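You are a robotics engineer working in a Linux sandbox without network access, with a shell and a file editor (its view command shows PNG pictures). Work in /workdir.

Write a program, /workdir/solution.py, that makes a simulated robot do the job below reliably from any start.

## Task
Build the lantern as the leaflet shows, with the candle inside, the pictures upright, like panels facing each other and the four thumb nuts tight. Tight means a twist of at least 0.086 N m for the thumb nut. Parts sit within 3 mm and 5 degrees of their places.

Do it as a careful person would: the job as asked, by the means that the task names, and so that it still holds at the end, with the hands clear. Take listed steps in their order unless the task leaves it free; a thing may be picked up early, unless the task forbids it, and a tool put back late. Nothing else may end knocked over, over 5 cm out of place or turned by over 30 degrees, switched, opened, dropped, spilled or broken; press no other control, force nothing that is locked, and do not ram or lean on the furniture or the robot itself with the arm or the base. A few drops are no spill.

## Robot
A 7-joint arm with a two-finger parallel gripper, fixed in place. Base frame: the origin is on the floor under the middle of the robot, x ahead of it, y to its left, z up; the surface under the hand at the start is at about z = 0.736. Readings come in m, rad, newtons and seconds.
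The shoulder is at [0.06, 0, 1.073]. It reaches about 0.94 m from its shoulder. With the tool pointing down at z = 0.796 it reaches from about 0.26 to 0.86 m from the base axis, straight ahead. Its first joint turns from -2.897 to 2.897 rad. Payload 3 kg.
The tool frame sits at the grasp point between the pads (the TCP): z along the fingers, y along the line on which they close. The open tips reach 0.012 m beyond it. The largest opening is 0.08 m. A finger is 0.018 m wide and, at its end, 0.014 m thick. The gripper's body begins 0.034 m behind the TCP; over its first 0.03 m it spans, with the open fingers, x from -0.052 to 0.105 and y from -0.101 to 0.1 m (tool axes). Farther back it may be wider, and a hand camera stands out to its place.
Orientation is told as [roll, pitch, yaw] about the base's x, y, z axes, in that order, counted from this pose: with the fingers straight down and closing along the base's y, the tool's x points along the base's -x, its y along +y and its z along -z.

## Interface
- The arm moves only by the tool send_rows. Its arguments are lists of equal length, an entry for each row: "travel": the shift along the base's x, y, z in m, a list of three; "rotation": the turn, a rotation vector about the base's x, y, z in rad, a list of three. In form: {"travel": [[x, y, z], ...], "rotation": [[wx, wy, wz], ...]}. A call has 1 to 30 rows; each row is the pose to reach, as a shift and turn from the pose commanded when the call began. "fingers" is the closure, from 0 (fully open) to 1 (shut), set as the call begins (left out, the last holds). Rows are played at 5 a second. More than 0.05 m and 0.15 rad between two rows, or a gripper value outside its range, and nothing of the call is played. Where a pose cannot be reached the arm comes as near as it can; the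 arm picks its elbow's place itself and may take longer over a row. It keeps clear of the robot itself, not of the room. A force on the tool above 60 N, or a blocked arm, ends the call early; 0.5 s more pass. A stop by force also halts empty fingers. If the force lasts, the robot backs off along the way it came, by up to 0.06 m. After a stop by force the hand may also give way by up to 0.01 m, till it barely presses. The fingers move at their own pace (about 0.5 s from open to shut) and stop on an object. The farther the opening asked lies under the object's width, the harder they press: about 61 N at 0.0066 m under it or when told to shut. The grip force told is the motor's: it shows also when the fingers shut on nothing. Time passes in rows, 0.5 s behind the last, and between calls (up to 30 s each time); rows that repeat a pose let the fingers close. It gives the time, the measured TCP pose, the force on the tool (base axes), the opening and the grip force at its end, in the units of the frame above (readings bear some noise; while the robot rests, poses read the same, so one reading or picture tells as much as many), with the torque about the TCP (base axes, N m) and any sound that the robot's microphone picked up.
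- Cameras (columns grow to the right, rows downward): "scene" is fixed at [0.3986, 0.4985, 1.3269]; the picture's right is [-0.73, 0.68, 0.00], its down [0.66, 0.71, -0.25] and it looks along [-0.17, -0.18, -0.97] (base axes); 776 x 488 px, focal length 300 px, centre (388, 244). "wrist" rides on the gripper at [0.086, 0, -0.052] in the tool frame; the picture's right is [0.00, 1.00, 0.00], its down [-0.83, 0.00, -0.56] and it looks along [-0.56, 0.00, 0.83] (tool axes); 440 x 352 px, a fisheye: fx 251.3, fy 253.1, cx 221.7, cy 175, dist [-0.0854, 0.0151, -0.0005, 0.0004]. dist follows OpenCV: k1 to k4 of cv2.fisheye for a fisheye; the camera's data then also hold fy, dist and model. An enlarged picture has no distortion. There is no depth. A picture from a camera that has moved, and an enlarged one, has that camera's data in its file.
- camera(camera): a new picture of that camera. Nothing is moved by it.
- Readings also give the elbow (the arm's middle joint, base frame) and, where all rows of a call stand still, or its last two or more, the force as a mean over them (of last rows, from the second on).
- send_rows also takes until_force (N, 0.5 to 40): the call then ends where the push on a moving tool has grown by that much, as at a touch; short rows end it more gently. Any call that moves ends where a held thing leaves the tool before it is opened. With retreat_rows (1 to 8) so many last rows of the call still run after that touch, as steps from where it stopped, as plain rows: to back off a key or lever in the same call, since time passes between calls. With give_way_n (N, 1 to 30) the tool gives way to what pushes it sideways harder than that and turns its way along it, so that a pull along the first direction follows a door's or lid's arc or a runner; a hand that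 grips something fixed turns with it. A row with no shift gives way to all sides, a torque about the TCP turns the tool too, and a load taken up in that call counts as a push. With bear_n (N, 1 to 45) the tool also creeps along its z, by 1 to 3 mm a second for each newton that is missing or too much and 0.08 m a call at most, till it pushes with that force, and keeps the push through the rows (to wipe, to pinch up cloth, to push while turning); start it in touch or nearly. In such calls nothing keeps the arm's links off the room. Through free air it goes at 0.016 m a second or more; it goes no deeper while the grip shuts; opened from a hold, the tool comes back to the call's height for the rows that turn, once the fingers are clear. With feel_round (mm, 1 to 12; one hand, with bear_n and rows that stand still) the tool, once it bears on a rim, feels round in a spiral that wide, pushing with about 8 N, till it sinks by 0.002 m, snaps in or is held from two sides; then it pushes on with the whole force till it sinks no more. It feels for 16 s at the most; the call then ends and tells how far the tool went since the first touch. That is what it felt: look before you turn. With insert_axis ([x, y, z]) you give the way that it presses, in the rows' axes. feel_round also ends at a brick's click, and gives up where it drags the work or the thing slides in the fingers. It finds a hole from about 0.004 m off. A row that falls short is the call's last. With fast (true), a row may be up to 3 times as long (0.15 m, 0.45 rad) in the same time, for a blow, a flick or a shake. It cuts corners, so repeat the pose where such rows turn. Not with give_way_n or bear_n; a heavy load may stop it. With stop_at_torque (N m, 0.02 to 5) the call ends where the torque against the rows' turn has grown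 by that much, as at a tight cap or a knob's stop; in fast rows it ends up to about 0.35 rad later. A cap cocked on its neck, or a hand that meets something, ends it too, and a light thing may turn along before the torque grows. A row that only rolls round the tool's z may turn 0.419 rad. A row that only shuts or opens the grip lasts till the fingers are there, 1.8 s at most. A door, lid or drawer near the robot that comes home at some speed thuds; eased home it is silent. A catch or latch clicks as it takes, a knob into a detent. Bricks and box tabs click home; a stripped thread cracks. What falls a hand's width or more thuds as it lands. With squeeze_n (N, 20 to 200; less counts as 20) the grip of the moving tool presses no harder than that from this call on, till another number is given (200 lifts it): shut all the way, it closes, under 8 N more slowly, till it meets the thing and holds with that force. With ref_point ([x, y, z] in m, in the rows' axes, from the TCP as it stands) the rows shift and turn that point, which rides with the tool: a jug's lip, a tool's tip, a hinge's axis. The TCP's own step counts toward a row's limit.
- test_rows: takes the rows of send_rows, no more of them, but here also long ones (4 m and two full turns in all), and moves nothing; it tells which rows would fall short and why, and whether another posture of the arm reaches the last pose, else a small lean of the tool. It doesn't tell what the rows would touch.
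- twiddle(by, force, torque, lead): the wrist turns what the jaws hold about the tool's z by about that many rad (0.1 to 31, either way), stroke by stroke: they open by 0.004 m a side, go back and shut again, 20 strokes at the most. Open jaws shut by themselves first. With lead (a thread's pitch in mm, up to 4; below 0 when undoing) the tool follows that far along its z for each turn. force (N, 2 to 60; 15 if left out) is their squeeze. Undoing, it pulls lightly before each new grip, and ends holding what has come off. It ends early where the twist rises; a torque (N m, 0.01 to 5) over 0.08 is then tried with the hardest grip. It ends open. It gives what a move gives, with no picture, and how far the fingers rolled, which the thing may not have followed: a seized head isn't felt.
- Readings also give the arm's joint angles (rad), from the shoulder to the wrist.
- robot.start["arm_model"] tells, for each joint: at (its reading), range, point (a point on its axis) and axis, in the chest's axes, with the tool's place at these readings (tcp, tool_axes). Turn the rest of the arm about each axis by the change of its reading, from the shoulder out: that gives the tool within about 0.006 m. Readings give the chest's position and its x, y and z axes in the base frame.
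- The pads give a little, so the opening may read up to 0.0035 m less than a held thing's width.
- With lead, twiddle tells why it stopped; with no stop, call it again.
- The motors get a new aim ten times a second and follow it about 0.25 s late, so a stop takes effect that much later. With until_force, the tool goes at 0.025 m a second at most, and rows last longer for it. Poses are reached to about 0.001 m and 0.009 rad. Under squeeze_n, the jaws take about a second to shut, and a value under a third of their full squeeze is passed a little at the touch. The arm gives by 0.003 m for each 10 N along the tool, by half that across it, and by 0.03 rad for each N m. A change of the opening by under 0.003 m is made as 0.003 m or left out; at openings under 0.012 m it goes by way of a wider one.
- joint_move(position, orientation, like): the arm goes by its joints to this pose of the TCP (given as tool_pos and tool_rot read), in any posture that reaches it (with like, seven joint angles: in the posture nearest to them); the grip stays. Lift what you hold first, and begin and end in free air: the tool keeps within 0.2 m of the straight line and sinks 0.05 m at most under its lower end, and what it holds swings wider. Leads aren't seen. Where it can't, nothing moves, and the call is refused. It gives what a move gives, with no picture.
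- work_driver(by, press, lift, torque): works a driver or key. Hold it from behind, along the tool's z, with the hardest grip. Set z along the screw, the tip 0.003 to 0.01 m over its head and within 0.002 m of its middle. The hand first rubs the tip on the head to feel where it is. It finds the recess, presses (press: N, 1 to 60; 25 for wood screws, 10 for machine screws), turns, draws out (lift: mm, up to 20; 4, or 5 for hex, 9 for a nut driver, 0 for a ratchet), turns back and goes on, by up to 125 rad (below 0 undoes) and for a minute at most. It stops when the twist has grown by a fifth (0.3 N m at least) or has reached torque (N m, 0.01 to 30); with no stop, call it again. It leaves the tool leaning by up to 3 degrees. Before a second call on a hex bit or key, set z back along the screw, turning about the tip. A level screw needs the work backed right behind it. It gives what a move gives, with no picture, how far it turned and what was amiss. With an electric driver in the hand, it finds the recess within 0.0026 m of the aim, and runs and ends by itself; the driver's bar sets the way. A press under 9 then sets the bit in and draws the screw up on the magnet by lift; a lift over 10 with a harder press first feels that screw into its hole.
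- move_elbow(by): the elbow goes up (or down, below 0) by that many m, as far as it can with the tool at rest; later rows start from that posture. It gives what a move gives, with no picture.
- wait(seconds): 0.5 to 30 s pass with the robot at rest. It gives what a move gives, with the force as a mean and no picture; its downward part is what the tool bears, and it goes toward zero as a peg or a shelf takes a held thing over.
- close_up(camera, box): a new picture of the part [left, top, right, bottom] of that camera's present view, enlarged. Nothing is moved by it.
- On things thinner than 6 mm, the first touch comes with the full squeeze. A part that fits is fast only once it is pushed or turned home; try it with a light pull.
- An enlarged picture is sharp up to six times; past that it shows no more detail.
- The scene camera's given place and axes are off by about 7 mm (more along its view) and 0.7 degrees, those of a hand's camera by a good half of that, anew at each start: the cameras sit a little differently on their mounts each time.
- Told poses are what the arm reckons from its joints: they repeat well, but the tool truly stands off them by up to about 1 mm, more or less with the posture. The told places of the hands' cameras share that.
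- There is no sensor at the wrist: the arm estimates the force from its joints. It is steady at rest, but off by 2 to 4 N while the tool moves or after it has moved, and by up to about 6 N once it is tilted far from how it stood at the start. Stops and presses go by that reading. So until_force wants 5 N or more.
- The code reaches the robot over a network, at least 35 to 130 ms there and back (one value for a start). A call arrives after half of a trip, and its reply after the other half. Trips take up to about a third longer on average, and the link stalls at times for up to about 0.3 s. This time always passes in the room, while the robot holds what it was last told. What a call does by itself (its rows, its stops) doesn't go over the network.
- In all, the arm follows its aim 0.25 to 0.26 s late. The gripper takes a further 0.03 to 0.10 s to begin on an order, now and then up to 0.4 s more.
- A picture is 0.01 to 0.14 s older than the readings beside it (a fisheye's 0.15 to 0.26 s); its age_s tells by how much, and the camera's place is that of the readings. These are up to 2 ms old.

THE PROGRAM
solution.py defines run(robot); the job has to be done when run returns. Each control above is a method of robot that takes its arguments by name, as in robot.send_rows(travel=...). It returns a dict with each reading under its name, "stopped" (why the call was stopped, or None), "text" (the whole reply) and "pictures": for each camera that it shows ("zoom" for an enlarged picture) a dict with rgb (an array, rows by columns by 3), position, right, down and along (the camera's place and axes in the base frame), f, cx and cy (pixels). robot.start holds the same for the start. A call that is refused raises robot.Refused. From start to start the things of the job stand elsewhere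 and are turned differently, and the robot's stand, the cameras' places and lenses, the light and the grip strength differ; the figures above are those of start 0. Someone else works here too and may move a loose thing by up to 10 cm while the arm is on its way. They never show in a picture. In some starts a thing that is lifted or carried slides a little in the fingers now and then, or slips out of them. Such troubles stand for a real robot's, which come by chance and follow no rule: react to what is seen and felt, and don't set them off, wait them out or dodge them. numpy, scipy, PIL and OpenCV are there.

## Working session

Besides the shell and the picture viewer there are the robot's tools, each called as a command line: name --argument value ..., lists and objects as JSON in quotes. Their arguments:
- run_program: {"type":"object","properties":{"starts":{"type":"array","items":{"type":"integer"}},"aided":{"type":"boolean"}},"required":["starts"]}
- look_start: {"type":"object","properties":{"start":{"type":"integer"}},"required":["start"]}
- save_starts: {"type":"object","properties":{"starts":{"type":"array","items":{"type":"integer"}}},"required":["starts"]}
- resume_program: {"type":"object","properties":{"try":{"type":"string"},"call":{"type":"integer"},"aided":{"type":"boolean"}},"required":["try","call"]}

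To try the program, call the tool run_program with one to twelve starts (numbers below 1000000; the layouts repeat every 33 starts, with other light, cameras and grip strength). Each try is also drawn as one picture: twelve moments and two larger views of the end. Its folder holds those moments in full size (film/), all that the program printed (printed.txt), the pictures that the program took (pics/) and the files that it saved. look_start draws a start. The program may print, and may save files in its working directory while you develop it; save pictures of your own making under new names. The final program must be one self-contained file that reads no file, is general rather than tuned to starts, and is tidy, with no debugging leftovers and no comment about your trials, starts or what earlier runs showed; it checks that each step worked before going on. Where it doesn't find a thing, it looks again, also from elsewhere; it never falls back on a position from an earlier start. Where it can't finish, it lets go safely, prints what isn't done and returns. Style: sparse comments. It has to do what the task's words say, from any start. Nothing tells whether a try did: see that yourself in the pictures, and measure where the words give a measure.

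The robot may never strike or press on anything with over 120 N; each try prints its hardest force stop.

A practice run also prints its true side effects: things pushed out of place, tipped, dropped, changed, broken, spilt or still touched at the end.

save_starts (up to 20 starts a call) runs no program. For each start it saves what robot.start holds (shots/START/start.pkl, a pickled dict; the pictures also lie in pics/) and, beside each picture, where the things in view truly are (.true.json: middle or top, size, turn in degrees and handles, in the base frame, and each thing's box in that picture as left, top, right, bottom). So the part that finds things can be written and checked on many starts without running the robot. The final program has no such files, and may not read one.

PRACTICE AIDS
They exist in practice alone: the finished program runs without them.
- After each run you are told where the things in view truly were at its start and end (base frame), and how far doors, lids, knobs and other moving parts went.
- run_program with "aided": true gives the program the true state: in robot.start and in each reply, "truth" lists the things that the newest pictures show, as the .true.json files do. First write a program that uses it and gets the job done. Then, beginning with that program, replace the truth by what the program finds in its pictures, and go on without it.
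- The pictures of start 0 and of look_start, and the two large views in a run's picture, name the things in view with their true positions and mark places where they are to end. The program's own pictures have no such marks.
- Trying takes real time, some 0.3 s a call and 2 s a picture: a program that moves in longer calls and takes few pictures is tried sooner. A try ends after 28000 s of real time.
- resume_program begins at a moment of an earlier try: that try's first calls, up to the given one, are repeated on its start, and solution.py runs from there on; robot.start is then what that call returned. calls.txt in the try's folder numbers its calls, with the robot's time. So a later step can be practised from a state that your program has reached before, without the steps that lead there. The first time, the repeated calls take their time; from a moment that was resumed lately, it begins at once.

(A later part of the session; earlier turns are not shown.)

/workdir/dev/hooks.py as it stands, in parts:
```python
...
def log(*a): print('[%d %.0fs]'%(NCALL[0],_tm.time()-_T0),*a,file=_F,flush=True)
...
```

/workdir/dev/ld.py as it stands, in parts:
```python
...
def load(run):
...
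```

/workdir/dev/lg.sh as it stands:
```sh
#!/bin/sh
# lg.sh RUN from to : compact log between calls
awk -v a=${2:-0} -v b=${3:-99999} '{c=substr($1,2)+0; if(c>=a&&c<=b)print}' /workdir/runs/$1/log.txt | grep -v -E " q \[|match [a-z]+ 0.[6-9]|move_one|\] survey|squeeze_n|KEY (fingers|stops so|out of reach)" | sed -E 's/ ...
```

run_program --starts '[1000,1003,1006,1009,1012,1015,1018,1021,1024,1027,1030]' --aided true

```text
start 1000: the program ran to its end; ended at 1734 s after 747 calls; force stops 0; side effects: none; picture: runs/035_start1000/film.png
truly, at the start (base frame, m): lantern base middle [0.563, 0.517, 0.822], turned 2.0 degrees; battery candle middle [0.69, 0.429, 0.774], turned -33.0 degrees; lantern roof middle [0.354, 0.356, 0.763], turned 85.0 degrees; grooved post middle [0.295, 0.517, 0.811], turned -2.0 degrees; red lantern panel middle [0.398, 0.511, 0.809], turned -2.0 degrees; grooved post middle [0.296, 0.562, 0.811], turned -2.0 degrees; cream lantern panel middle [0.399, 0.556, 0.809], turned -2.0 degrees; grooved post middle [0.298, 0.607, 0.811], turned -2.0 degrees; red lantern panel middle [0.401, 0.601, 0.809], turned -2.0 degrees; grooved post middle [0.299, 0.652, 0.811], turned -2.0 degrees; cream lantern panel middle [0.402, 0.646, 0.809], turned -2.0 degrees; thumb nut middle [0.603, 0.303, 0.75], turned -8.0 degrees; thumb nut middle [0.678, 0.347, 0.75], turned 129.0 degrees; thumb nut middle [0.499, 0.654, 0.75], turned -124.0 degrees; thumb nut middle [0.557, 0.284, 0.75], turned -1.0 degrees; clay teapot middle [0.183, 0.352, 0.764], turned -1.0 degrees
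truly, at the end (base frame, m): lantern base middle [0.571, 0.454, 0.822], turned -16.0 degrees; lantern roof middle [0.57, 0.454, 0.908], turned -16.0 degrees; grooved post middle [0.535, 0.519, 0.823], turned -14.0 degrees; grooved post middle [0.607, 0.39, 0.823], turned -17.0 degrees; red lantern panel middle [0.52, 0.468, 0.825], turned 74.0 degrees; grooved post middle [0.506, 0.418, 0.823], turned -16.0 degrees; cream lantern panel middle [0.557, 0.404, 0.825], turned -16.0 degrees; thumb nut middle [0.507, 0.418, 0.906], turned -161.0 degrees; thumb nut middle [0.535, 0.518, 0.906], turned 165.0 degrees; thumb nut middle [0.635, 0.49, 0.906], turned -166.0 degrees; thumb nut middle [0.607, 0.39, 0.906], turned -146.0 degrees; parts rack middle [0.365, 0.581, 0.757], turned -2.0 degrees; small pitcher middle [0.216, 0.436, 0.768], turned -1.0 degrees; tea strainer middle [0.221, 0.521, 0.755], turned -1.0 degrees; leaflet middle [0.49, 0.795, 0.873], turned -4.0 degrees
The lantern is built and its four nuts are tight.

start 1003: the program ran to its end; ended at 1865 s after 858 calls; force stops 0; side effects: none; picture: runs/035_start1003/film.png
truly, at the start (base frame, m): lantern base middle [0.619, 0.612, 0.83], turned 172.0 degrees; battery candle middle [0.647, 0.459, 0.782], turned -62.0 degrees; lantern roof middle [0.353, 0.452, 0.771], turned -9.0 degrees; grooved post middle [0.307, 0.575, 0.819], turned 15.0 degrees; red lantern panel middle [0.407, 0.6, 0.817], turned 15.0 degrees; grooved post middle [0.295, 0.619, 0.819], turned 15.0 degrees; cream lantern panel middle [0.395, 0.644, 0.817], turned 15.0 degrees; grooved post middle [0.283, 0.662, 0.819], turned 15.0 degrees; red lantern panel middle [0.383, 0.687, 0.817],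 turned 15.0 degrees; grooved post middle [0.272, 0.706, 0.819], turned 15.0 degrees; cream lantern panel middle [0.372, 0.731, 0.817], turned 15.0 degrees; thumb nut middle [0.491, 0.485, 0.758], turned -172.0 degrees; thumb nut middle [0.478, 0.531, 0.758], turned 48.0 degrees; thumb nut middle [0.534, 0.439, 0.758], turned 29.0 degrees; thumb nut middle [0.578, 0.472, 0.758], turned 30.0 degrees
truly, at the end (base frame, m): lantern base middle [0.531, 0.482, 0.83], turned 155.0 degrees; lantern roof middle [0.531, 0.483, 0.916], turned -25.0 degrees; red lantern panel middle [0.509, 0.435, 0.833], turned -25.0 degrees; grooved post middle [0.506, 0.551, 0.831], turned 65.0 degrees; cream lantern panel middle [0.484, 0.504, 0.833], turned 65.0 degrees; grooved post middle [0.557, 0.413, 0.831], turned 65.0 degrees; grooved post middle [0.462, 0.457, 0.831], turned 65.0 degrees; thumb nut middle [0.6, 0.508, 0.914], turned 178.0 degrees; thumb nut middle [0.506, 0.552, 0.914], turned 67.0 degrees; thumb nut middle [0.462, 0.457, 0.914], turned 113.0 degrees; thumb nut middle [0.556, 0.413, 0.914], turned 170.0 degrees; parts rack middle [0.354, 0.661, 0.765], turned 15.0 degrees; small pitcher middle [0.197, 0.5, 0.776], turned 5.0 degrees; clay teapot middle [0.174, 0.412, 0.772], turned 5.0 degrees; tea strainer middle [0.193, 0.584, 0.763], turned 5.0 degrees
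The lantern is built and its four nuts are tight.

start 1006: the program ran to its end; ended at 2028 s after 913 calls; force stops 0; side effects: none; picture: runs/035_start1006/film.png
truly, at the start (base frame, m): lantern base middle [0.671, 0.61, 0.828], turned -14.0 degrees; battery candle middle [0.525, 0.566, 0.78], turned -10.0 degrees; lantern roof middle [0.407, 0.435, 0.769], turned -1.0 degrees; grooved post middle [0.3, 0.57, 0.817], turned -8.0 degrees; red lantern panel middle [0.402, 0.554, 0.815], turned -8.0 degrees; grooved post middle [0.306, 0.614, 0.817], turned -8.0 degrees; cream lantern panel middle [0.408, 0.599, 0.815], turned -8.0 degrees; grooved post middle [0.312, 0.659, 0.817], turned -8.0 degrees; red lantern panel middle [0.414, 0.643, 0.815], turned -8.0 degrees; grooved post middle [0.318, 0.703, 0.817], turned -8.0 degrees; cream lantern panel middle [0.42, 0.688, 0.815], turned -8.0 degrees; thumb nut middle [0.308, 0.426, 0.756], turned 99.0 degrees; thumb nut middle [0.697, 0.394, 0.756], turned -39.0 degrees; thumb nut middle [0.622, 0.451, 0.756], turned 124.0 degrees; thumb nut middle [0.646, 0.372, 0.756], turned -162.0 degrees; small pitcher middle [0.227, 0.492, 0.775], turned -1.0 degrees
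truly, at the end (base frame, m): lantern base middle [0.579, 0.439, 0.828], turned -3.0 degrees; lantern roof middle [0.578, 0.439, 0.914], turned -3.0 degrees; grooved post middle [0.633, 0.489, 0.829], turned 87.0 degrees; red lantern panel middle [0.582, 0.491, 0.831], turned 177.0 degrees; cream lantern panel middle [0.527, 0.442, 0.831], turned 87.0 degrees; grooved post middle [0.53, 0.494, 0.829], turned 88.0 degrees; grooved post middle [0.524, 0.39, 0.829], turned 87.0 degrees; thumb nut middle [0.524, 0.39, 0.912], turned -117.0 degrees; thumb nut middle [0.628, 0.385, 0.912], turned -165.0 degrees; thumb nut middle [0.633, 0.489, 0.912], turned 40.0 degrees; thumb nut middle [0.529, 0.494, 0.912], turned 15.0 degrees; parts rack middle [0.377, 0.628, 0.763], turned -8.0 degrees; small pitcher middle [0.227, 0.492, 0.775], turned -1.0 degrees; leaflet middle [0.504, 0.865, 0.88], turned -6.0 degrees; tea strainer middle [0.232, 0.577, 0.761], turned -1.0 degrees
The lantern is built and its four nuts are tight.

start 1009: the program ran to its end; ended at 2518 s after 1293 calls; force stops 0; side effects: lantern nut on the floor; picture: runs/035_start1009/film.png
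truly, at the start (base frame, m): lantern base middle [0.47, 0.443, 0.822], turned -104.0 degrees; battery candle middle [0.574, 0.324, 0.774], turned 89.0 degrees; lantern roof middle [0.254, 0.399, 0.763], turned -12.0 degrees; grooved post middle [0.239, 0.539, 0.811], turned -15.0 degrees; red lantern panel middle [0.338, 0.51, 0.809], turned -15.0 degrees; grooved post middle [0.251, 0.582, 0.811], turned -15.0 degrees; cream lantern panel middle [0.35, 0.554, 0.809], turned -15.0 degrees; grooved post middle [0.263, 0.626, 0.811], turned -15.0 degrees; red lantern panel middle [0.362, 0.597, 0.809], turned -15.0 degrees; grooved post middle [0.274, 0.669, 0.811], turned -15.0 degrees; cream lantern panel middle [0.373, 0.641, 0.809], turned -15.0 degrees; thumb nut middle [0.537, 0.263, 0.75], turned -40.0 degrees; thumb nut middle [0.508, 0.557, 0.75], turned -24.0 degrees; thumb nut middle [0.356, 0.336, 0.75], turned -169.0 degrees; thumb nut middle [0.593, 0.433, 0.75], turned -41.0 degrees; small pitcher middle [0.126, 0.5, 0.768], turned -14.0 degrees
truly, at the end (base frame, m): lantern base middle [0.469, 0.444, 0.822], turned -104.0 degrees; lantern roof middle [0.469, 0.444, 0.908], turned -13.0 degrees; grooved post middle [0.532, 0.483, 0.823], turned 76.0 degrees; red lantern panel middle [0.482, 0.495, 0.825], turned 167.0 degrees; grooved post middle [0.431, 0.507, 0.823], turned 76.0 degrees; grooved post middle [0.507, 0.381, 0.823], turned 77.0 degrees; red lantern panel middle [0.456, 0.393, 0.825], turned -14.0 degrees; grooved post middle [0.406, 0.406, 0.823], turned 165.0 degrees; cream lantern panel middle [0.418, 0.456, 0.825], turned 76.0 degrees; thumb nut middle [0.537, 0.263, 0.75], turned -40.0 degrees; thumb nut middle [0.532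, 0.482, 0.906], turned -169.0 degrees; thumb nut middle [0.431, 0.507, 0.906], turned -147.0 degrees; parts rack middle [0.322, 0.586, 0.757], turned -15.0 degrees; small pitcher middle [0.126, 0.5, 0.768], turned -14.0 degrees; clay teapot middle [0.075, 0.425, 0.764], turned -14.0 degrees; tea strainer middle [0.149, 0.582, 0.755], turned -14.0 degrees
Not done: nuts (a nut was not found).

start 1012: the program ran to its end; ended at 1415 s after 1453 calls; force stops 0; side effects: none; picture: runs/035_start1012/film.png
truly, at the start (base frame, m): lantern base middle [0.285, 0.495, 0.826], turned -37.0 degrees; battery candle middle [0.29, 0.318, 0.778], turned -98.0 degrees; lantern roof middle [0.07, 0.498, 0.767], turned -122.0 degrees; grooved post middle [0.068, 0.638, 0.815], turned -30.0 degrees; red lantern panel middle [0.156, 0.586, 0.813], turned -30.0 degrees; grooved post middle [0.09, 0.677, 0.815], turned -30.0 degrees; cream lantern panel middle [0.179, 0.625, 0.813], turned -30.0 degrees; grooved post middle [0.112, 0.716, 0.815], turned -30.0 degrees; red lantern panel middle [0.201, 0.664, 0.813], turned -30.0 degrees; grooved post middle [0.134, 0.756, 0.815], turned -30.0 degrees; cream lantern panel middle [0.223, 0.703, 0.813], turned -30.0 degrees; thumb nut middle [0.149, 0.427, 0.754], turned 58.0 degrees; thumb nut middle [0.361, 0.609, 0.754], turned -23.0 degrees; thumb nut middle [0.162, 0.352, 0.754], turned 89.0 degrees; thumb nut middle [0.359, 0.383, 0.754], turned 130.0 degrees; clay teapot middle [-0.133, 0.564, 0.768], turned -34.0 degrees
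truly, at the end (base frame, m): lantern base middle [0.285, 0.495, 0.826], turned -37.0 degrees; battery candle middle [0.29, 0.318, 0.778], turned -98.0 degrees; lantern roof middle [0.07, 0.498, 0.767], turned -122.0 degrees; grooved post middle [0.068, 0.638, 0.815], turned -30.0 degrees; red lantern panel middle [0.156, 0.586, 0.813], turned -30.0 degrees; grooved post middle [0.09, 0.677, 0.815], turned -30.0 degrees; cream lantern panel middle [0.179, 0.625, 0.813], turned -30.0 degrees; grooved post middle [0.112, 0.716, 0.815], turned -30.0 degrees; red lantern panel middle [0.201, 0.664, 0.813], turned -30.0 degrees; grooved post middle [0.134, 0.756, 0.815], turned -30.0 degrees; cream lantern panel middle [0.223, 0.703, 0.813], turned -30.0 degrees; thumb nut middle [0.149, 0.427, 0.754], turned 58.0 degrees; thumb nut middle [0.361, 0.609, 0.754], turned -23.0 degrees; thumb nut middle [0.162, 0.352, 0.754], turned 89.0 degrees; thumb nut middle [0.359, 0.383, 0.754], turned 130.0 degrees; clay teapot middle [-0.133, 0.564, 0.768], turned -34.0 degrees
Not done: candle, nuts, posts, panels, roof (row 1 steps farther than a row can; nothing moved).

start 1015: the program ran to its end; ended at 1832 s after 817 calls; force stops 0; side effects: none; picture: runs/035_start1015/film.png
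truly, at the start (base frame, m): lantern base middle [0.583, 0.112, 0.815], turned -76.0 degrees; battery candle middle [0.382, 0.092, 0.767], turned -35.0 degrees; lantern roof middle [0.428, 0.26, 0.757], turned -95.0 degrees; grooved post middle [0.548, 0.378, 0.805], turned -78.0 degrees; red lantern panel middle [0.568, 0.277, 0.802], turned -78.0 degrees; grooved post middle [0.592, 0.388, 0.805], turned -78.0 degrees; cream lantern panel middle [0.612, 0.287, 0.802], turned -78.0 degrees; grooved post middle [0.636, 0.397, 0.805], turned -78.0 degrees; red lantern panel middle [0.656, 0.296, 0.802], turned -78.0 degrees; grooved post middle [0.68, 0.407, 0.805], turned -78.0 degrees; cream lantern panel middle [0.7, 0.306, 0.802], turned -78.0 degrees; thumb nut middle [0.54, -0.015, 0.743], turned 59.0 degrees; thumb nut middle [0.732, 0.197, 0.743], turned 80.0 degrees; thumb nut middle [0.472, 0.148, 0.743], turned -153.0 degrees; thumb nut middle [0.59, -0.012, 0.743], turned 126.0 degrees; clay teapot middle [0.352, 0.435, 0.757], turned -76.0 degrees
truly, at the end (base frame, m): lantern base middle [0.698, 0.005, 0.815], turned -82.0 degrees; lantern roof middle [0.697, 0.005, 0.902], turned -172.0 degrees; red lantern panel middle [0.646, -0.004, 0.818], turned -82.0 degrees; grooved post middle [0.741, 0.063, 0.817], turned 9.0 degrees; cream lantern panel middle [0.691, 0.056, 0.818], turned -172.0 degrees; grooved post middle [0.654, -0.054, 0.817], turned 11.0 degrees; grooved post middle [0.638, 0.049, 0.817], turned 10.0 degrees; thumb nut middle [0.741, 0.064, 0.899], turned 159.0 degrees; thumb nut middle [0.639, 0.049, 0.899], turned -164.0 degrees; thumb nut middle [0.757, -0.039, 0.899], turned 164.0 degrees; thumb nut middle [0.654, -0.054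, 0.899], turned 179.0 degrees; leaflet middle [0.88, 0.194, 0.867], turned -75.0 degrees; tea towel middle [0.664, -0.218, 0.754], its own corners [[0.75, -0.194, 0.737], [0.735, -0.29, 0.735], [0.733, -0.256, 0.768], [0.58, -0.171, 0.735]], 25% lying open; parts rack middle [0.627, 0.326, 0.751], turned -78.0 degrees
The lantern is built and its four nuts are tight.

start 1018: the program ran to its end; ended at 1732 s after 804 calls; force stops 0; side effects: none; picture: runs/035_start1018/film.png
truly, at the start (base frame, m): lantern base middle [0.356, 0.501, 0.826], turned -32.0 degrees; battery candle middle [0.434, 0.599, 0.778], turned 1.0 degrees; lantern roof middle [0.142, 0.486, 0.768], turned -39.0 degrees; grooved post middle [0.152, 0.668, 0.816], turned -38.0 degrees; red lantern panel middle [0.233, 0.604, 0.813], turned -38.0 degrees; grooved post middle [0.179, 0.704, 0.816], turned -38.0 degrees; cream lantern panel middle [0.26, 0.64, 0.813], turned -38.0 degrees; grooved post middle [0.207, 0.74, 0.816], turned -38.0 degrees; red lantern panel middle [0.287, 0.675, 0.813], turned -38.0 degrees; grooved post middle [0.234, 0.775, 0.816], turned -38.0 degrees; cream lantern panel middle [0.315, 0.711, 0.813], turned -38.0 degrees; thumb nut middle [0.375, 0.35, 0.754], turned -91.0 degrees; thumb nut middle [0.479, 0.435, 0.754], turned 31.0 degrees; thumb nut middle [0.263, 0.368, 0.754], turned -42.0 degrees; thumb nut middle [0.233, 0.417, 0.754], turned 130.0 degrees; tea towel middle [0.638, 0.297, 0.765], its own corners [[0.686, 0.372, 0.748], [0.739, 0.292, 0.746], [0.715, 0.315, 0.78], [0.545, 0.276, 0.747]], 25% lying open
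truly, at the end (base frame, m): lantern base middle [0.355, 0.5, 0.826], turned -33.0 degrees; lantern roof middle [0.355, 0.499, 0.913], turned -33.0 degrees; grooved post middle [0.339, 0.572, 0.828], turned 58.0 degrees; red lantern panel middle [0.327, 0.456, 0.829], turned -32.0 degrees; grooved post middle [0.427, 0.516, 0.828], turned 57.0 degrees; grooved post middle [0.283, 0.484, 0.828], turned 57.0 degrees; grooved post middle [0.37, 0.429, 0.828], turned 147.0 degrees; cream lantern panel middle [0.398, 0.472, 0.829], turned -123.0 degrees; thumb nut middle [0.339, 0.572, 0.91], turned -132.0 degrees; thumb nut middle [0.426, 0.515, 0.91], turned -115.0 degrees; thumb nut middle [0.37, 0.428, 0.91], turned -52.0 degrees; thumb nut middle [0.283, 0.485, 0.91], turned 179.0 degrees; parts rack middle [0.247, 0.68, 0.762], turned -38.0 degrees; tea towel middle [0.638, 0.297, 0.765], its own corners [[0.686, 0.372, 0.748], [0.739, 0.292, 0.746], [0.715, 0.315, 0.78], [0.545, 0.276, 0.747]], 25% lying open; leaflet middle [0.527, 0.76, 0.878], turned -35.0 degrees
The lantern is built and its four nuts are tight.

start 1021: the program ran to its end; ended at 2249 s after 1081 calls; force stops 0; side effects: none; picture: runs/035_start1021/film.png
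truly, at the start (base frame, m): lantern base middle [0.514, 0.653, 0.828], turned -6.0 degrees; battery candle middle [0.508, 0.432, 0.78], turned 151.0 degrees; lantern roof middle [0.302, 0.425, 0.77], turned -7.0 degrees; grooved post middle [0.232, 0.553, 0.818], turned 0.0 degrees; red lantern panel middle [0.335, 0.551, 0.815], turned 0.0 degrees; grooved post middle [0.232, 0.598, 0.818], turned 0.0 degrees; cream lantern panel middle [0.335, 0.596, 0.815], turned 0.0 degrees; grooved post middle [0.232, 0.643, 0.818], turned 0.0 degrees; red lantern panel middle [0.335, 0.641, 0.815], turned 0.0 degrees; grooved post middle [0.232, 0.688, 0.818], turned 0.0 degrees; cream lantern panel middle [0.335, 0.686, 0.815], turned 0.0 degrees; thumb nut middle [0.435, 0.517, 0.756], turned 142.0 degrees; thumb nut middle [0.611, 0.525, 0.756], turned 67.0 degrees; thumb nut middle [0.528, 0.534, 0.756], turned 61.0 degrees; thumb nut middle [0.628, 0.483, 0.756], turned 159.0 degrees; small pitcher middle [0.162, 0.482, 0.775], turned 2.0 degrees
truly, at the end (base frame, m): lantern base middle [0.49, 0.545, 0.828], turned -3.0 degrees; lantern roof middle [0.491, 0.545, 0.915], turned -3.0 degrees; grooved post middle [0.539, 0.491, 0.83], turned 88.0 degrees; red lantern panel middle [0.488, 0.494, 0.831], turned -3.0 degrees; grooved post middle [0.436, 0.495, 0.83], turned 87.0 degrees; thumb nut middle [0.544, 0.594, 0.912], turned -160.0 degrees; thumb nut middle [0.539, 0.491, 0.912], turned -138.0 degrees; thumb nut middle [0.44, 0.599, 0.912], turned -100.0 degrees; thumb nut middle [0.435, 0.495, 0.912], turned -107.0 degrees; parts rack middle [0.3, 0.62, 0.764], turned 0.0 degrees; tea towel middle [0.839, 0.562, 0.767], its own corners [[0.834, 0.651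, 0.75], [0.924, 0.617, 0.748], [0.89, 0.622, 0.782], [0.775, 0.491, 0.749]], 25% lying open; leaflet middle [0.441, 0.852, 0.88], turned -1.0 degrees
The lantern is built and its four nuts are tight.

start 1024: the program ran to its end; ended at 1786 s after 831 calls; force stops 0; side effects: none; picture: runs/035_start1024/film.png
truly, at the start (base frame, m): lantern base middle [0.693, 0.226, 0.828], turned -50.0 degrees; battery candle middle [0.849, 0.251, 0.78], turned -99.0 degrees; lantern roof middle [0.487, 0.256, 0.769], turned -44.0 degrees; grooved post middle [0.508, 0.408, 0.817], turned -45.0 degrees; red lantern panel middle [0.579, 0.334, 0.815], turned -45.0 degrees; grooved post middle [0.54, 0.44, 0.817], turned -45.0 degrees; cream lantern panel middle [0.611, 0.365, 0.815], turned -45.0 degrees; grooved post middle [0.572, 0.471, 0.817], turned -45.0 degrees; red lantern panel middle [0.643, 0.397, 0.815], turned -45.0 degrees; grooved post middle [0.604, 0.503, 0.817], turned -45.0 degrees; cream lantern panel middle [0.675, 0.428, 0.815], turned -45.0 degrees; thumb nut middle [0.454, 0.371, 0.756], turned 118.0 degrees; thumb nut middle [0.79, 0.14, 0.756], turned 76.0 degrees; thumb nut middle [0.767, 0.088, 0.756], turned -133.0 degrees; thumb nut middle [0.557, 0.1, 0.756], turned 105.0 degrees; small pitcher middle [0.411, 0.413, 0.774], turned -44.0 degrees
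truly, at the end (base frame, m): lantern base middle [0.693, 0.228, 0.828], turned -51.0 degrees; lantern roof middle [0.693, 0.227, 0.914], turned -52.0 degrees; grooved post middle [0.767, 0.22, 0.829], turned 38.0 degrees; grooved post middle [0.685, 0.155, 0.829], turned 41.0 degrees; red lantern panel middle [0.653, 0.195, 0.831], turned -52.0 degrees; grooved post middle [0.62, 0.236, 0.829], turned 129.0 degrees; cream lantern panel middle [0.726, 0.188, 0.831], turned 38.0 degrees; thumb nut middle [0.766, 0.22, 0.912], turned -177.0 degrees; thumb nut middle [0.702, 0.301, 0.912], turned -141.0 degrees; thumb nut middle [0.62, 0.236, 0.912], turned -178.0 degrees; thumb nut middle [0.685, 0.155, 0.912], turned 178.0 degrees; parts rack middle [0.604, 0.407, 0.763], turned -46.0 degrees; small pitcher middle [0.411, 0.413, 0.774], turned -44.0 degrees; tea strainer middle [0.473, 0.472, 0.761], turned -44.0 degrees; leaflet middle [0.88, 0.483, 0.88], turned -45.0 degrees; clay teapot middle [0.329, 0.374, 0.77], turned -44.0 degrees
The lantern is built and its four nuts are tight.

start 1027: the program ran to its end; ended at 1845 s after 820 calls; force stops 0; side effects: none; picture: runs/035_start1027/film.png
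truly, at the start (base frame, m): lantern base middle [0.428, -0.64, 0.825], turned 104.0 degrees; battery candle middle [0.252, -0.683, 0.777], turned 133.0 degrees; lantern roof middle [0.297, -0.417, 0.767], turned -93.0 degrees; grooved post middle [0.434, -0.365, 0.815], turned -98.0 degrees; red lantern panel middle [0.417, -0.466, 0.812], turned -98.0 degrees; grooved post middle [0.478, -0.371, 0.815], turned -98.0 degrees; cream lantern panel middle [0.462, -0.473, 0.812], turned -98.0 degrees; grooved post middle [0.523, -0.377, 0.815], turned -98.0 degrees; red lantern panel middle [0.506, -0.479, 0.812], turned -98.0 degrees; grooved post middle [0.567, -0.384, 0.815], turned -98.0 degrees; cream lantern panel middle [0.551, -0.486, 0.812], turned -98.0 degrees; thumb nut middle [0.307, -0.663, 0.753], turned -102.0 degrees; thumb nut middle [0.242, -0.568, 0.753], turned 132.0 degrees; thumb nut middle [0.196, -0.691, 0.753], turned -175.0 degrees; thumb nut middle [0.295, -0.591, 0.753], turned 99.0 degrees; small pitcher middle [0.373, -0.274, 0.772], turned -96.0 degrees
truly, at the end (base frame, m): lantern base middle [0.347, -0.639, 0.825], turned 112.0 degrees; lantern roof middle [0.347, -0.639, 0.912], turned -158.0 degrees; grooved post middle [0.318, -0.706, 0.827], turned -156.0 degrees; cream lantern panel middle [0.328, -0.591, 0.828], turned 21.0 degrees; grooved post middle [0.376, -0.571, 0.827], turned 21.0 degrees; red lantern panel middle [0.297, -0.658, 0.828], turned -68.0 degrees; grooved post middle [0.279, -0.61, 0.827], turned 22.0 degrees; thumb nut middle [0.279, -0.61, 0.909], turned 86.0 degrees; thumb nut middle [0.376, -0.571, 0.909], turned 151.0 degrees; thumb nut middle [0.414, -0.668, 0.909], turned -91.0 degrees;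 thumb nut middle [0.318, -0.706, 0.909], turned 128.0 degrees; parts rack middle [0.493, -0.441, 0.761], turned -99.0 degrees
The lantern is built and its four nuts are tight.

start 1030: the program ran to its end; ended at 1894 s after 872 calls; force stops 0; side effects: none; picture: runs/035_start1030/film.png
truly, at the start (base frame, m): lantern base middle [0.498, 0.49, 0.819], turned -36.0 degrees; battery candle middle [0.508, 0.328, 0.771], turned -54.0 degrees; lantern roof middle [0.242, 0.495, 0.761], turned 143.0 degrees; grooved post middle [0.266, 0.627, 0.809], turned -35.0 degrees; red lantern panel middle [0.349, 0.566, 0.806], turned -35.0 degrees; grooved post middle [0.292, 0.663, 0.809], turned -35.0 degrees; cream lantern panel middle [0.375, 0.602, 0.806], turned -35.0 degrees; grooved post middle [0.318, 0.7, 0.809], turned -35.0 degrees; red lantern panel middle [0.401, 0.639, 0.806], turned -35.0 degrees; grooved post middle [0.344, 0.737, 0.809], turned -35.0 degrees; cream lantern panel middle [0.427, 0.676, 0.806], turned -35.0 degrees; thumb nut middle [0.407, 0.414, 0.747], turned 36.0 degrees; thumb nut middle [0.583, 0.368, 0.747], turned 98.0 degrees; thumb nut middle [0.352, 0.366, 0.747], turned 62.0 degrees; thumb nut middle [0.6, 0.426, 0.747], turned -22.0 degrees; tea towel middle [0.77, 0.285, 0.757], its own corners [[0.822, 0.359, 0.741], [0.871, 0.276, 0.739], [0.848, 0.3, 0.772], [0.676, 0.269, 0.739]], 25% lying open
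truly, at the end (base frame, m): lantern base middle [0.515, 0.504, 0.819], turned -145.0 degrees; lantern roof middle [0.516, 0.504, 0.906], turned 35.0 degrees; grooved post middle [0.503, 0.431, 0.821], turned -55.0 degrees; grooved post middle [0.443, 0.516, 0.821], turned -55.0 degrees; cream lantern panel middle [0.473, 0.474, 0.822], turned 125.0 degrees; thumb nut middle [0.528, 0.576, 0.903], turned -31.0 degrees; thumb nut middle [0.443, 0.516, 0.903], turned -29.0 degrees; thumb nut middle [0.503, 0.431, 0.903], turned 79.0 degrees; thumb nut middle [0.588, 0.491, 0.903], turned 121.0 degrees; parts rack middle [0.357, 0.648, 0.755], turned -37.0 degrees; leaflet middle [0.568, 0.774, 0.871], turned -41.0 degrees; small pitcher middle [0.189, 0.642, 0.766], turned -36.0 degrees; tea strainer middle [0.242, 0.709, 0.752], turned -36.0 degrees
The lantern is built and its four nuts are tight.
```

```bash
cd /workdir; for d in runs/035_*; do echo $d; grep -E "TROUBLE|BUG|left the tool|limit" $d/log.txt | cut -c1-170 | head -8; done; W=200 dev/lg.sh 035_start1012 0 130 | head -60
```

```text
runs/035_start1000
runs/035_start1003
[699 1795s] TROUBLE take the nut is not where it was
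runs/035_start1006
[43 207s] TROUBLE take the nut is not where it was
[123 354s] TROUBLE sense_grip the base slipped
runs/035_start1009
[101 280s]     send_rows {} stop: stopped in row 4: the held thing left the tool; the commanded pose is now the measured one F [-0.8, -1.2, 0.4] T [0.15, -0.13, -0.25] w 
[101 280s] TROUBLE set_down the arm was stopped on its way
[574 1364s]     send_rows {} stop: stopped in row 20: the held thing left the tool; the commanded pose is now the measured one F [-0.1, -0.2, 3.0] T [-0.12, 0.35, 0.01] w
[574 1364s] TROUBLE set_down the arm was stopped on its way
[715 1553s] TROUBLE find a nut was not found
[857 1747s] TROUBLE find a nut was not found
[1006 1963s] TROUBLE find a nut was not found
[1147 2174s] TROUBLE find a nut was not found
runs/035_start1012
[207 328s] TROUBLE align BUG Traceback (most recent call last):
[310 449s] TROUBLE align BUG Traceback (most recent call last):
[566 718s] TROUBLE take the hand met something at the candle
[671 843s] TROUBLE align BUG Traceback (most recent call last):
[849 988s] TROUBLE take the candle is not where it was
[1450 1373s] TROUBLE align BUG Traceback (most recent call last):
runs/035_start1015
[68 261s] TROUBLE take the candle is not where it was
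runs/035_start1018
[650 1677s] TROUBLE take the nut is not where it was
runs/035_start1021
[113 308s] TROUBLE sense_grip the base slipped
[167 374s] TROUBLE sense_grip the base slipped
[215 438s] TROUBLE sense_grip the base slipped
[264 499s] TROUBLE sense_grip the base slipped
[312 560s] TROUBLE sense_grip the base slipped
runs/035_start1024
[746 2079s] TROUBLE screw_on the base is not where it was
runs/035_start1027
[463 872s] TROUBLE take the nut is not where it was
runs/035_start1030
[587 1726s] TROUBLE screw_on there is no way to take a nut
[743 2278s] TROUBLE retighten the base is not where it was
[781 2326s] TROUBLE retighten the base is not where it was
[817 2387s] TROUBLE retighten the base is not where it was
[0] find_rack
[29] move_elbow {'by': 0.2} stop:  F [0 0.9 -0.5] w 0.0801 
[38] move_elbow {'by': 0.2} stop:  F [-0.8 -1.1 1.5] w 0.0801 
[46] move_elbow {'by': 0.2} stop:  F [-0.2 0.1 1.4] w 0.0801 
[53] move_elbow {'by': 0.2} stop:  F [-0.4 -0.2 -0.1] w 0.0801 
[60] move_elbow {'by': 0.2} stop:  F [-0.3 -0.2 -0.1] w 0.0801 
[67] move_elbow {'by': 0.2} stop:  F [-0.1 -0.1 1.0] w 0.0801 
[72] fit#0 sight_pads None 0.81 [0.4 -0.5 0.2] [0 0 0]
[72] find
[72] sight base tilt 0 dz 0.000 [0.15 0.13 0.1 0.16 0.81 0.16]
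[72] find
[72] sight roof tilt 0 dz 0.000 [0.8 0.24 0.18 0.29 0.33 0.5]
[72] find
[72] sight candle tilt 0 dz 0.000 [0.41 0.23 0.3 0.25 0.23 0.3]
[72] sight candle tilt 1.6 dz 0.000 [0.37 0.23 0.2 0.16 0.33 0.19]
[72] sight candle tilt 0 dz 0.008 []
[72] sight candle tilt 1.6 dz 0.008 []
[72] sight candle tilt 0 dz 0.024 []
[72] sight candle tilt 1.6 dz 0.024 []
[72] sight candle tilt 0 dz 0.033 []
[72] sight candle tilt 1.6 dz 0.033 []
[87] fit#1 match CANDLE 0.40 [1.0 -5.0 5.8] [0 0 0]
[87] inspect candle [-76.5 737.1 777.4] 0.40 err 552.3
[104] fit#2 match CANDLE 0.18 [-1.0 5.1 1.5] [0 0 1.7]
[104] inspect candle [-146.8 902.6 763.5] 0.18 err 734.5
[120] fit#3 match CANDLE 0.23 [5.2 2.8 -2.7] [0 0 45.6]
[120] inspect candle [-202.5 894.6 763.5] 0.23 err 757.2
[130] move_elbow {'by': 0.2} stop:  F [1.0 1.4 0.1] w 0.0163 
  File "solution.py" line 1897 in g
    try: r=f(self,*a,**k)
           ~^^^^^^^^^^^^^
  File "solution.py" line 318 in align
    self.glide(self.aim.shifted(-gain * miss) if gain else min(tried key=lambda t: t[0])[1])
    ~~~~~~~~~~^^^^^^^^^^^^^^^^^^^^^^^^^^^^^^^^^^^^^^^^^^^^^^^^^^^^^^^^^^^^^^^^^^^^^^^^^^^^^^^
  File "solution.py" line 297 in glide
    stopped = self.move(*goals step=step rest=rest)
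  File "solution.py" line 293 in move
    return self.play(poses + poses[-1:] * rest **options)
           ~~~~~~~~~^^^^^^^^^^^^^^^^^^^^^^^^^^^^^^^^^^^^^^
  File "solution.py" line 284 in play
    self.note(self.robot.send_rows(**self.rows(batch) **options))
              ~~~~~~~~~~~~~~~~~~~~^^^^^^^^^^^^^^^^^^^^^^^^^^^^^^^
  File "solution.py" line 1881 in g
    NCALL[0]+=1; r=f(**k)
                   ~^^^^^
           ~~~~~~~~~~~~^^
Refused: row 1 steps farther than a row can; nothing moved

  File "solution.py" line 1897 in g
    try: r=f(self,*a,**k)
           ~^^^^^^^^^^^^^
  File "solution.py" line 318 in align
    self.glide(self.aim.shifted(-gain * miss) if gain else min(tried key=lambda t: t[0])[1])
    ~~~~~~~~~~^^^^^^^^^^^^^^^^^^^^^^^^^^^^^^^^^^^^^^^^^^^^^^^^^^^^^^^^^^^^^^^^^^^^^^^^^^^^^^^
  File "solution.py" line 297 in glide
    stopped = self.move(*goals step=step rest=rest)
```

```bash
cd /workdir && sed -i 's|^awk -v|grep "^\\[" /workdir/runs/$1/log.txt \| awk -v|; s|print}. /workdir/runs/\$1/log.txt|print}'"'"'|' dev/lg.sh && W=170 dev/lg.sh 035_start1012 130 215 | grep -v "\[\]" | head -40; python3 - <<'E'
import pickle,re
L=pickle.load(open('/workdir/runs/035_start1012/log.pkl','rb'))
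g=lambda t,k:(re.search(k+r': (.*)',t) or [0,''])[1]
for n,t in L['texts']:
    if n<=40: print(n,g(t,'tool_pos'),g(t,'tool_rot'),g(t,'joint angles'),g(t,'elbow'),t.split(']]')[-1][:150].replace('\n',' '))
E
```

```text
[130] move_elbow {'by': 0.2} stop:  F [1.0 1.4 0.1] w 0.0163 
[140] move_elbow {'by': 0.2} stop:  F [0.8 0 0.6] w 0.0163 
[148] move_elbow {'by': 0.2} stop:  F [0.8 0 0.6] w 0.0163 
[156] move_elbow {'by': 0.2} stop:  F [0.7 0 0.5] w 0.0163 
[164] move_elbow {'by': 0.2} stop:  F [0.7 0.7 -0.6] w 0.0163 
[172] move_elbow {'by': 0.2} stop:  F [0 0.5 -0.7] w 0.0163 
[172] sight candle tilt 0 dz 0.000 [0.46 0.72 0.51 0.07 0.22]
[172] find
[172] sight nut tilt 1.6 dz 0.000 [0.8 0.45 0.39 0.46 0.47 0.74 0.42 0.46 0.56 0.65 0.56 0.39 0.47 0.35 0.33 0.43 0.47 0.33 0.51 0.37 0.46 0.25]
[172] scene z 0.7444 nuts 4 cal [1.2 -0.6 2.6] [0.5 -6.5 2.0]
[172] errors [0 1.1 1.8 0.7 1.3 0.5 1.7 1.3 0.3 0.6 0.7 1.2 1.0 1.1 1.0 32.3]
[172] build
[172] bring_base
[172] install
[172] plan candle tilt 0.00/0.00 clear 0.002/0.014
[172] take candle
[179] move_elbow {'by': 0.2} stop:  F [0.7 0.4 0.7] w 0.0524 
[180] fit#4 take CANDLE 0.83 [-0.8 1.0 0] [0 0 0]
[207] TROUBLE align BUG Traceback (most recent call last):
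[207] recover
[209] look_again
1 [-0.1736, 0.4532, 1.0859] [0.0, 0.0, 0.002] [0.307, -1.215, 1.216, 2.075, 1.086, 1.688, 1.279] [-0.236, -0.0128, 1.2098] 
2 [-0.0823, 0.4165, 1.0929] [0.0, -0.199, 1.899] [0.466, -1.262, 1.056, 2.424, 1.129, 1.513, -0.819] [-0.23, -0.0652, 1.2079] 
4 [-0.0823, 0.4165, 1.0929] [0.0, -0.199, 1.899] [0.466, -1.262, 1.056, 2.424, 1.129, 1.513, -0.819] [-0.23, -0.0652, 1.2079] 
6 [-0.0802, 0.4167, 1.093] [0.0, -0.201, 1.899] [0.463, -1.26, 1.056, 2.426, 1.127, 1.511, -0.824] [-0.23, -0.0652, 1.2079] 
8 [-0.0803, 0.4167, 1.093] [0.0, -0.201, 1.899] [0.463, -1.26, 1.056, 2.426, 1.127, 1.511, -0.824] [-0.23, -0.0652, 1.2079] 
10 [-0.1675, 0.5199, 1.1] [0.255, 0.189, 1.341] [-0.073, -1.255, 1.23, 1.838, 1.4, 2.023, -0.11] [-0.225, 0.099, 1.1979] 
12 [-0.1662, 0.52, 1.0999] [0.255, 0.187, 1.341] [-0.075, -1.253, 1.23, 1.84, 1.398, 2.021, -0.113] [-0.225, 0.099, 1.1979] 
14 [-0.1665, 0.52, 1.0998] [0.255, 0.187, 1.342] [-0.073, -1.253, 1.23, 1.84, 1.398, 2.021, -0.113] [-0.225, 0.099, 1.1979] 
16 [-0.1665, 0.52, 1.0998] [0.255, 0.187, 1.342] [-0.073, -1.253, 1.23, 1.84, 1.398, 2.021, -0.113] [-0.225, 0.099, 1.1979] 
18 [-0.1665, 0.5199, 1.0953] [0.255, 0.185, 1.342] [-0.072, -1.257, 1.236, 1.847, 1.401, 2.014, -0.115] [-0.226, 0.098, 1.1962] 
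20 [-0.1633, 0.5203, 1.0952] [0.255, 0.185, 1.342] [-0.079, -1.271, 1.229, 1.848, 1.41, 2.026, -0.124] [-0.227, 0.1009, 1.1929] 
21 [-0.325, 0.496, 1.104] [0.405, 0.031, -0.527] [0.178, -1.724, 1.037, 1.77, 1.44, 1.754, 2.072] [-0.266, 0.0139, 1.0659] 
23 [-0.3233, 0.4947, 1.1048] [0.405, 0.031, -0.525] [0.182, -1.724, 1.037, 1.777, 1.438, 1.756, 2.066] [-0.266, 0.012, 1.0661] 
24 [-0.3227, 0.4938, 1.105] [0.405, 0.032, -0.534] [0.182, -1.724, 1.037, 1.778, 1.435, 1.758, 2.075] [-0.266, 0.012, 1.0661] 
25 [-0.321, 0.4921, 1.105] [0.403, 0.023, -0.534] [0.185, -1.724, 1.037, 1.78, 1.426, 1.763, 2.068] [-0.2659, 0.0109, 1.066] 
29 [-0.3211, 0.4921, 1.105] [0.403, 0.023, -0.534] [0.185, -1.724, 1.037, 1.78, 1.426, 1.763, 2.068] [-0.2659, 0.0109, 1.066] 
30 [-0.2786, 0.5652, 1.1053] [0.517, -0.101, 1.728] [-0.072, -1.276, 1.3, 1.738, 1.758, 1.897, -0.358] [-0.2291, 0.1011, 1.186] 
31 [-0.2786, 0.5653, 1.1052] [0.517, -0.101, 1.726] [-0.072, -1.276, 1.3, 1.74, 1.759, 1.895, -0.356] [-0.2299, 0.1, 1.1861] 
33 [-0.2726, 0.5667, 1.1051] [0.506, -0.124, 1.766] [-0.086, -1.306, 1.279, 1.744, 1.778, 1.925, -0.407] [-0.2309, 0.104, 1.179] 
34 [-0.2725, 0.5668, 1.1053] [0.506, -0.124, 1.766] [-0.087, -1.306, 1.279, 1.744, 1.778, 1.925, -0.407] [-0.2311, 0.1051, 1.1791] 
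38 [-0.2725, 0.5667, 1.1052] [0.504, -0.124, 1.767] [-0.086, -1.306, 1.279, 1.744, 1.778, 1.925, -0.407] [-0.2311, 0.1039, 1.1792] 
39 [-0.1203, 0.5368, 1.1055] [0.508, -0.119, 1.054] [-0.009, -1.557, 1.098, 2.204, 1.813, 1.878, -0.031] [-0.2552, 0.0759, 1.115] 
```

View /workdir/runs/035_start1012/film.png

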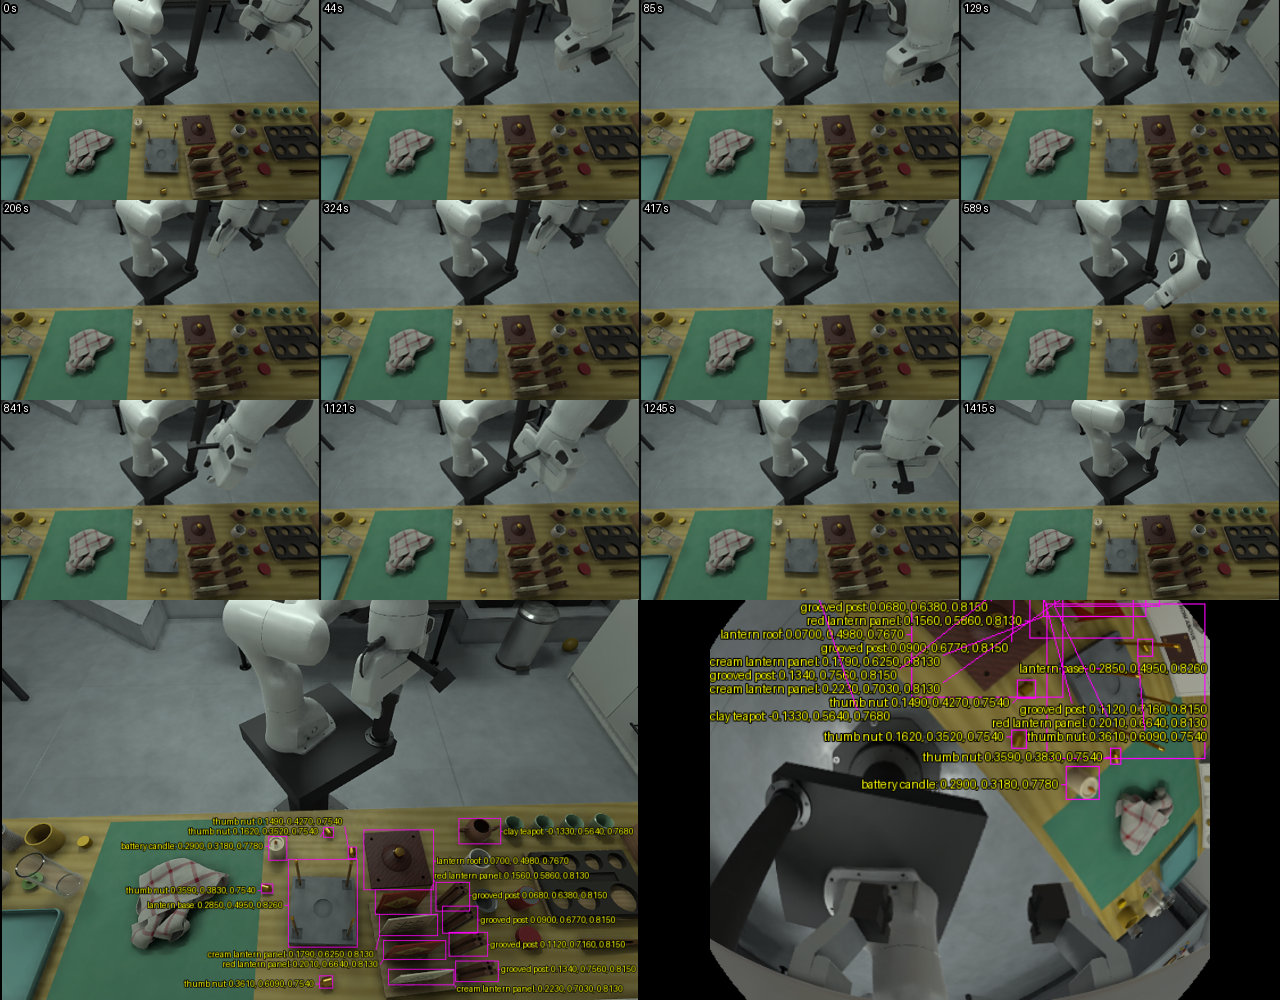

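save_starts --starts '[1012,55,88,121,154,187,220,253,286,319,352,385]'

```text
shots/1012: start.pkl, pics/000_scene.true.json, pics/000_wrist.true.json
shots/55: start.pkl, pics/000_scene.true.json, pics/000_wrist.true.json
shots/88: start.pkl, pics/000_scene.true.json, pics/000_wrist.true.json
shots/121: start.pkl, pics/000_scene.true.json, pics/000_wrist.true.json
shots/154: start.pkl, pics/000_scene.true.json, pics/000_wrist.true.json
shots/187: start.pkl, pics/000_scene.true.json, pics/000_wrist.true.json
shots/220: start.pkl, pics/000_scene.true.json, pics/000_wrist.true.json
shots/253: start.pkl, pics/000_scene.true.json, pics/000_wrist.true.json
shots/286: start.pkl, pics/000_scene.true.json, pics/000_wrist.true.json
shots/319: start.pkl, pics/000_scene.true.json, pics/000_wrist.true.json
shots/352: start.pkl, pics/000_scene.true.json, pics/000_wrist.true.json
shots/385: start.pkl, pics/000_scene.true.json, pics/000_wrist.true.json
```

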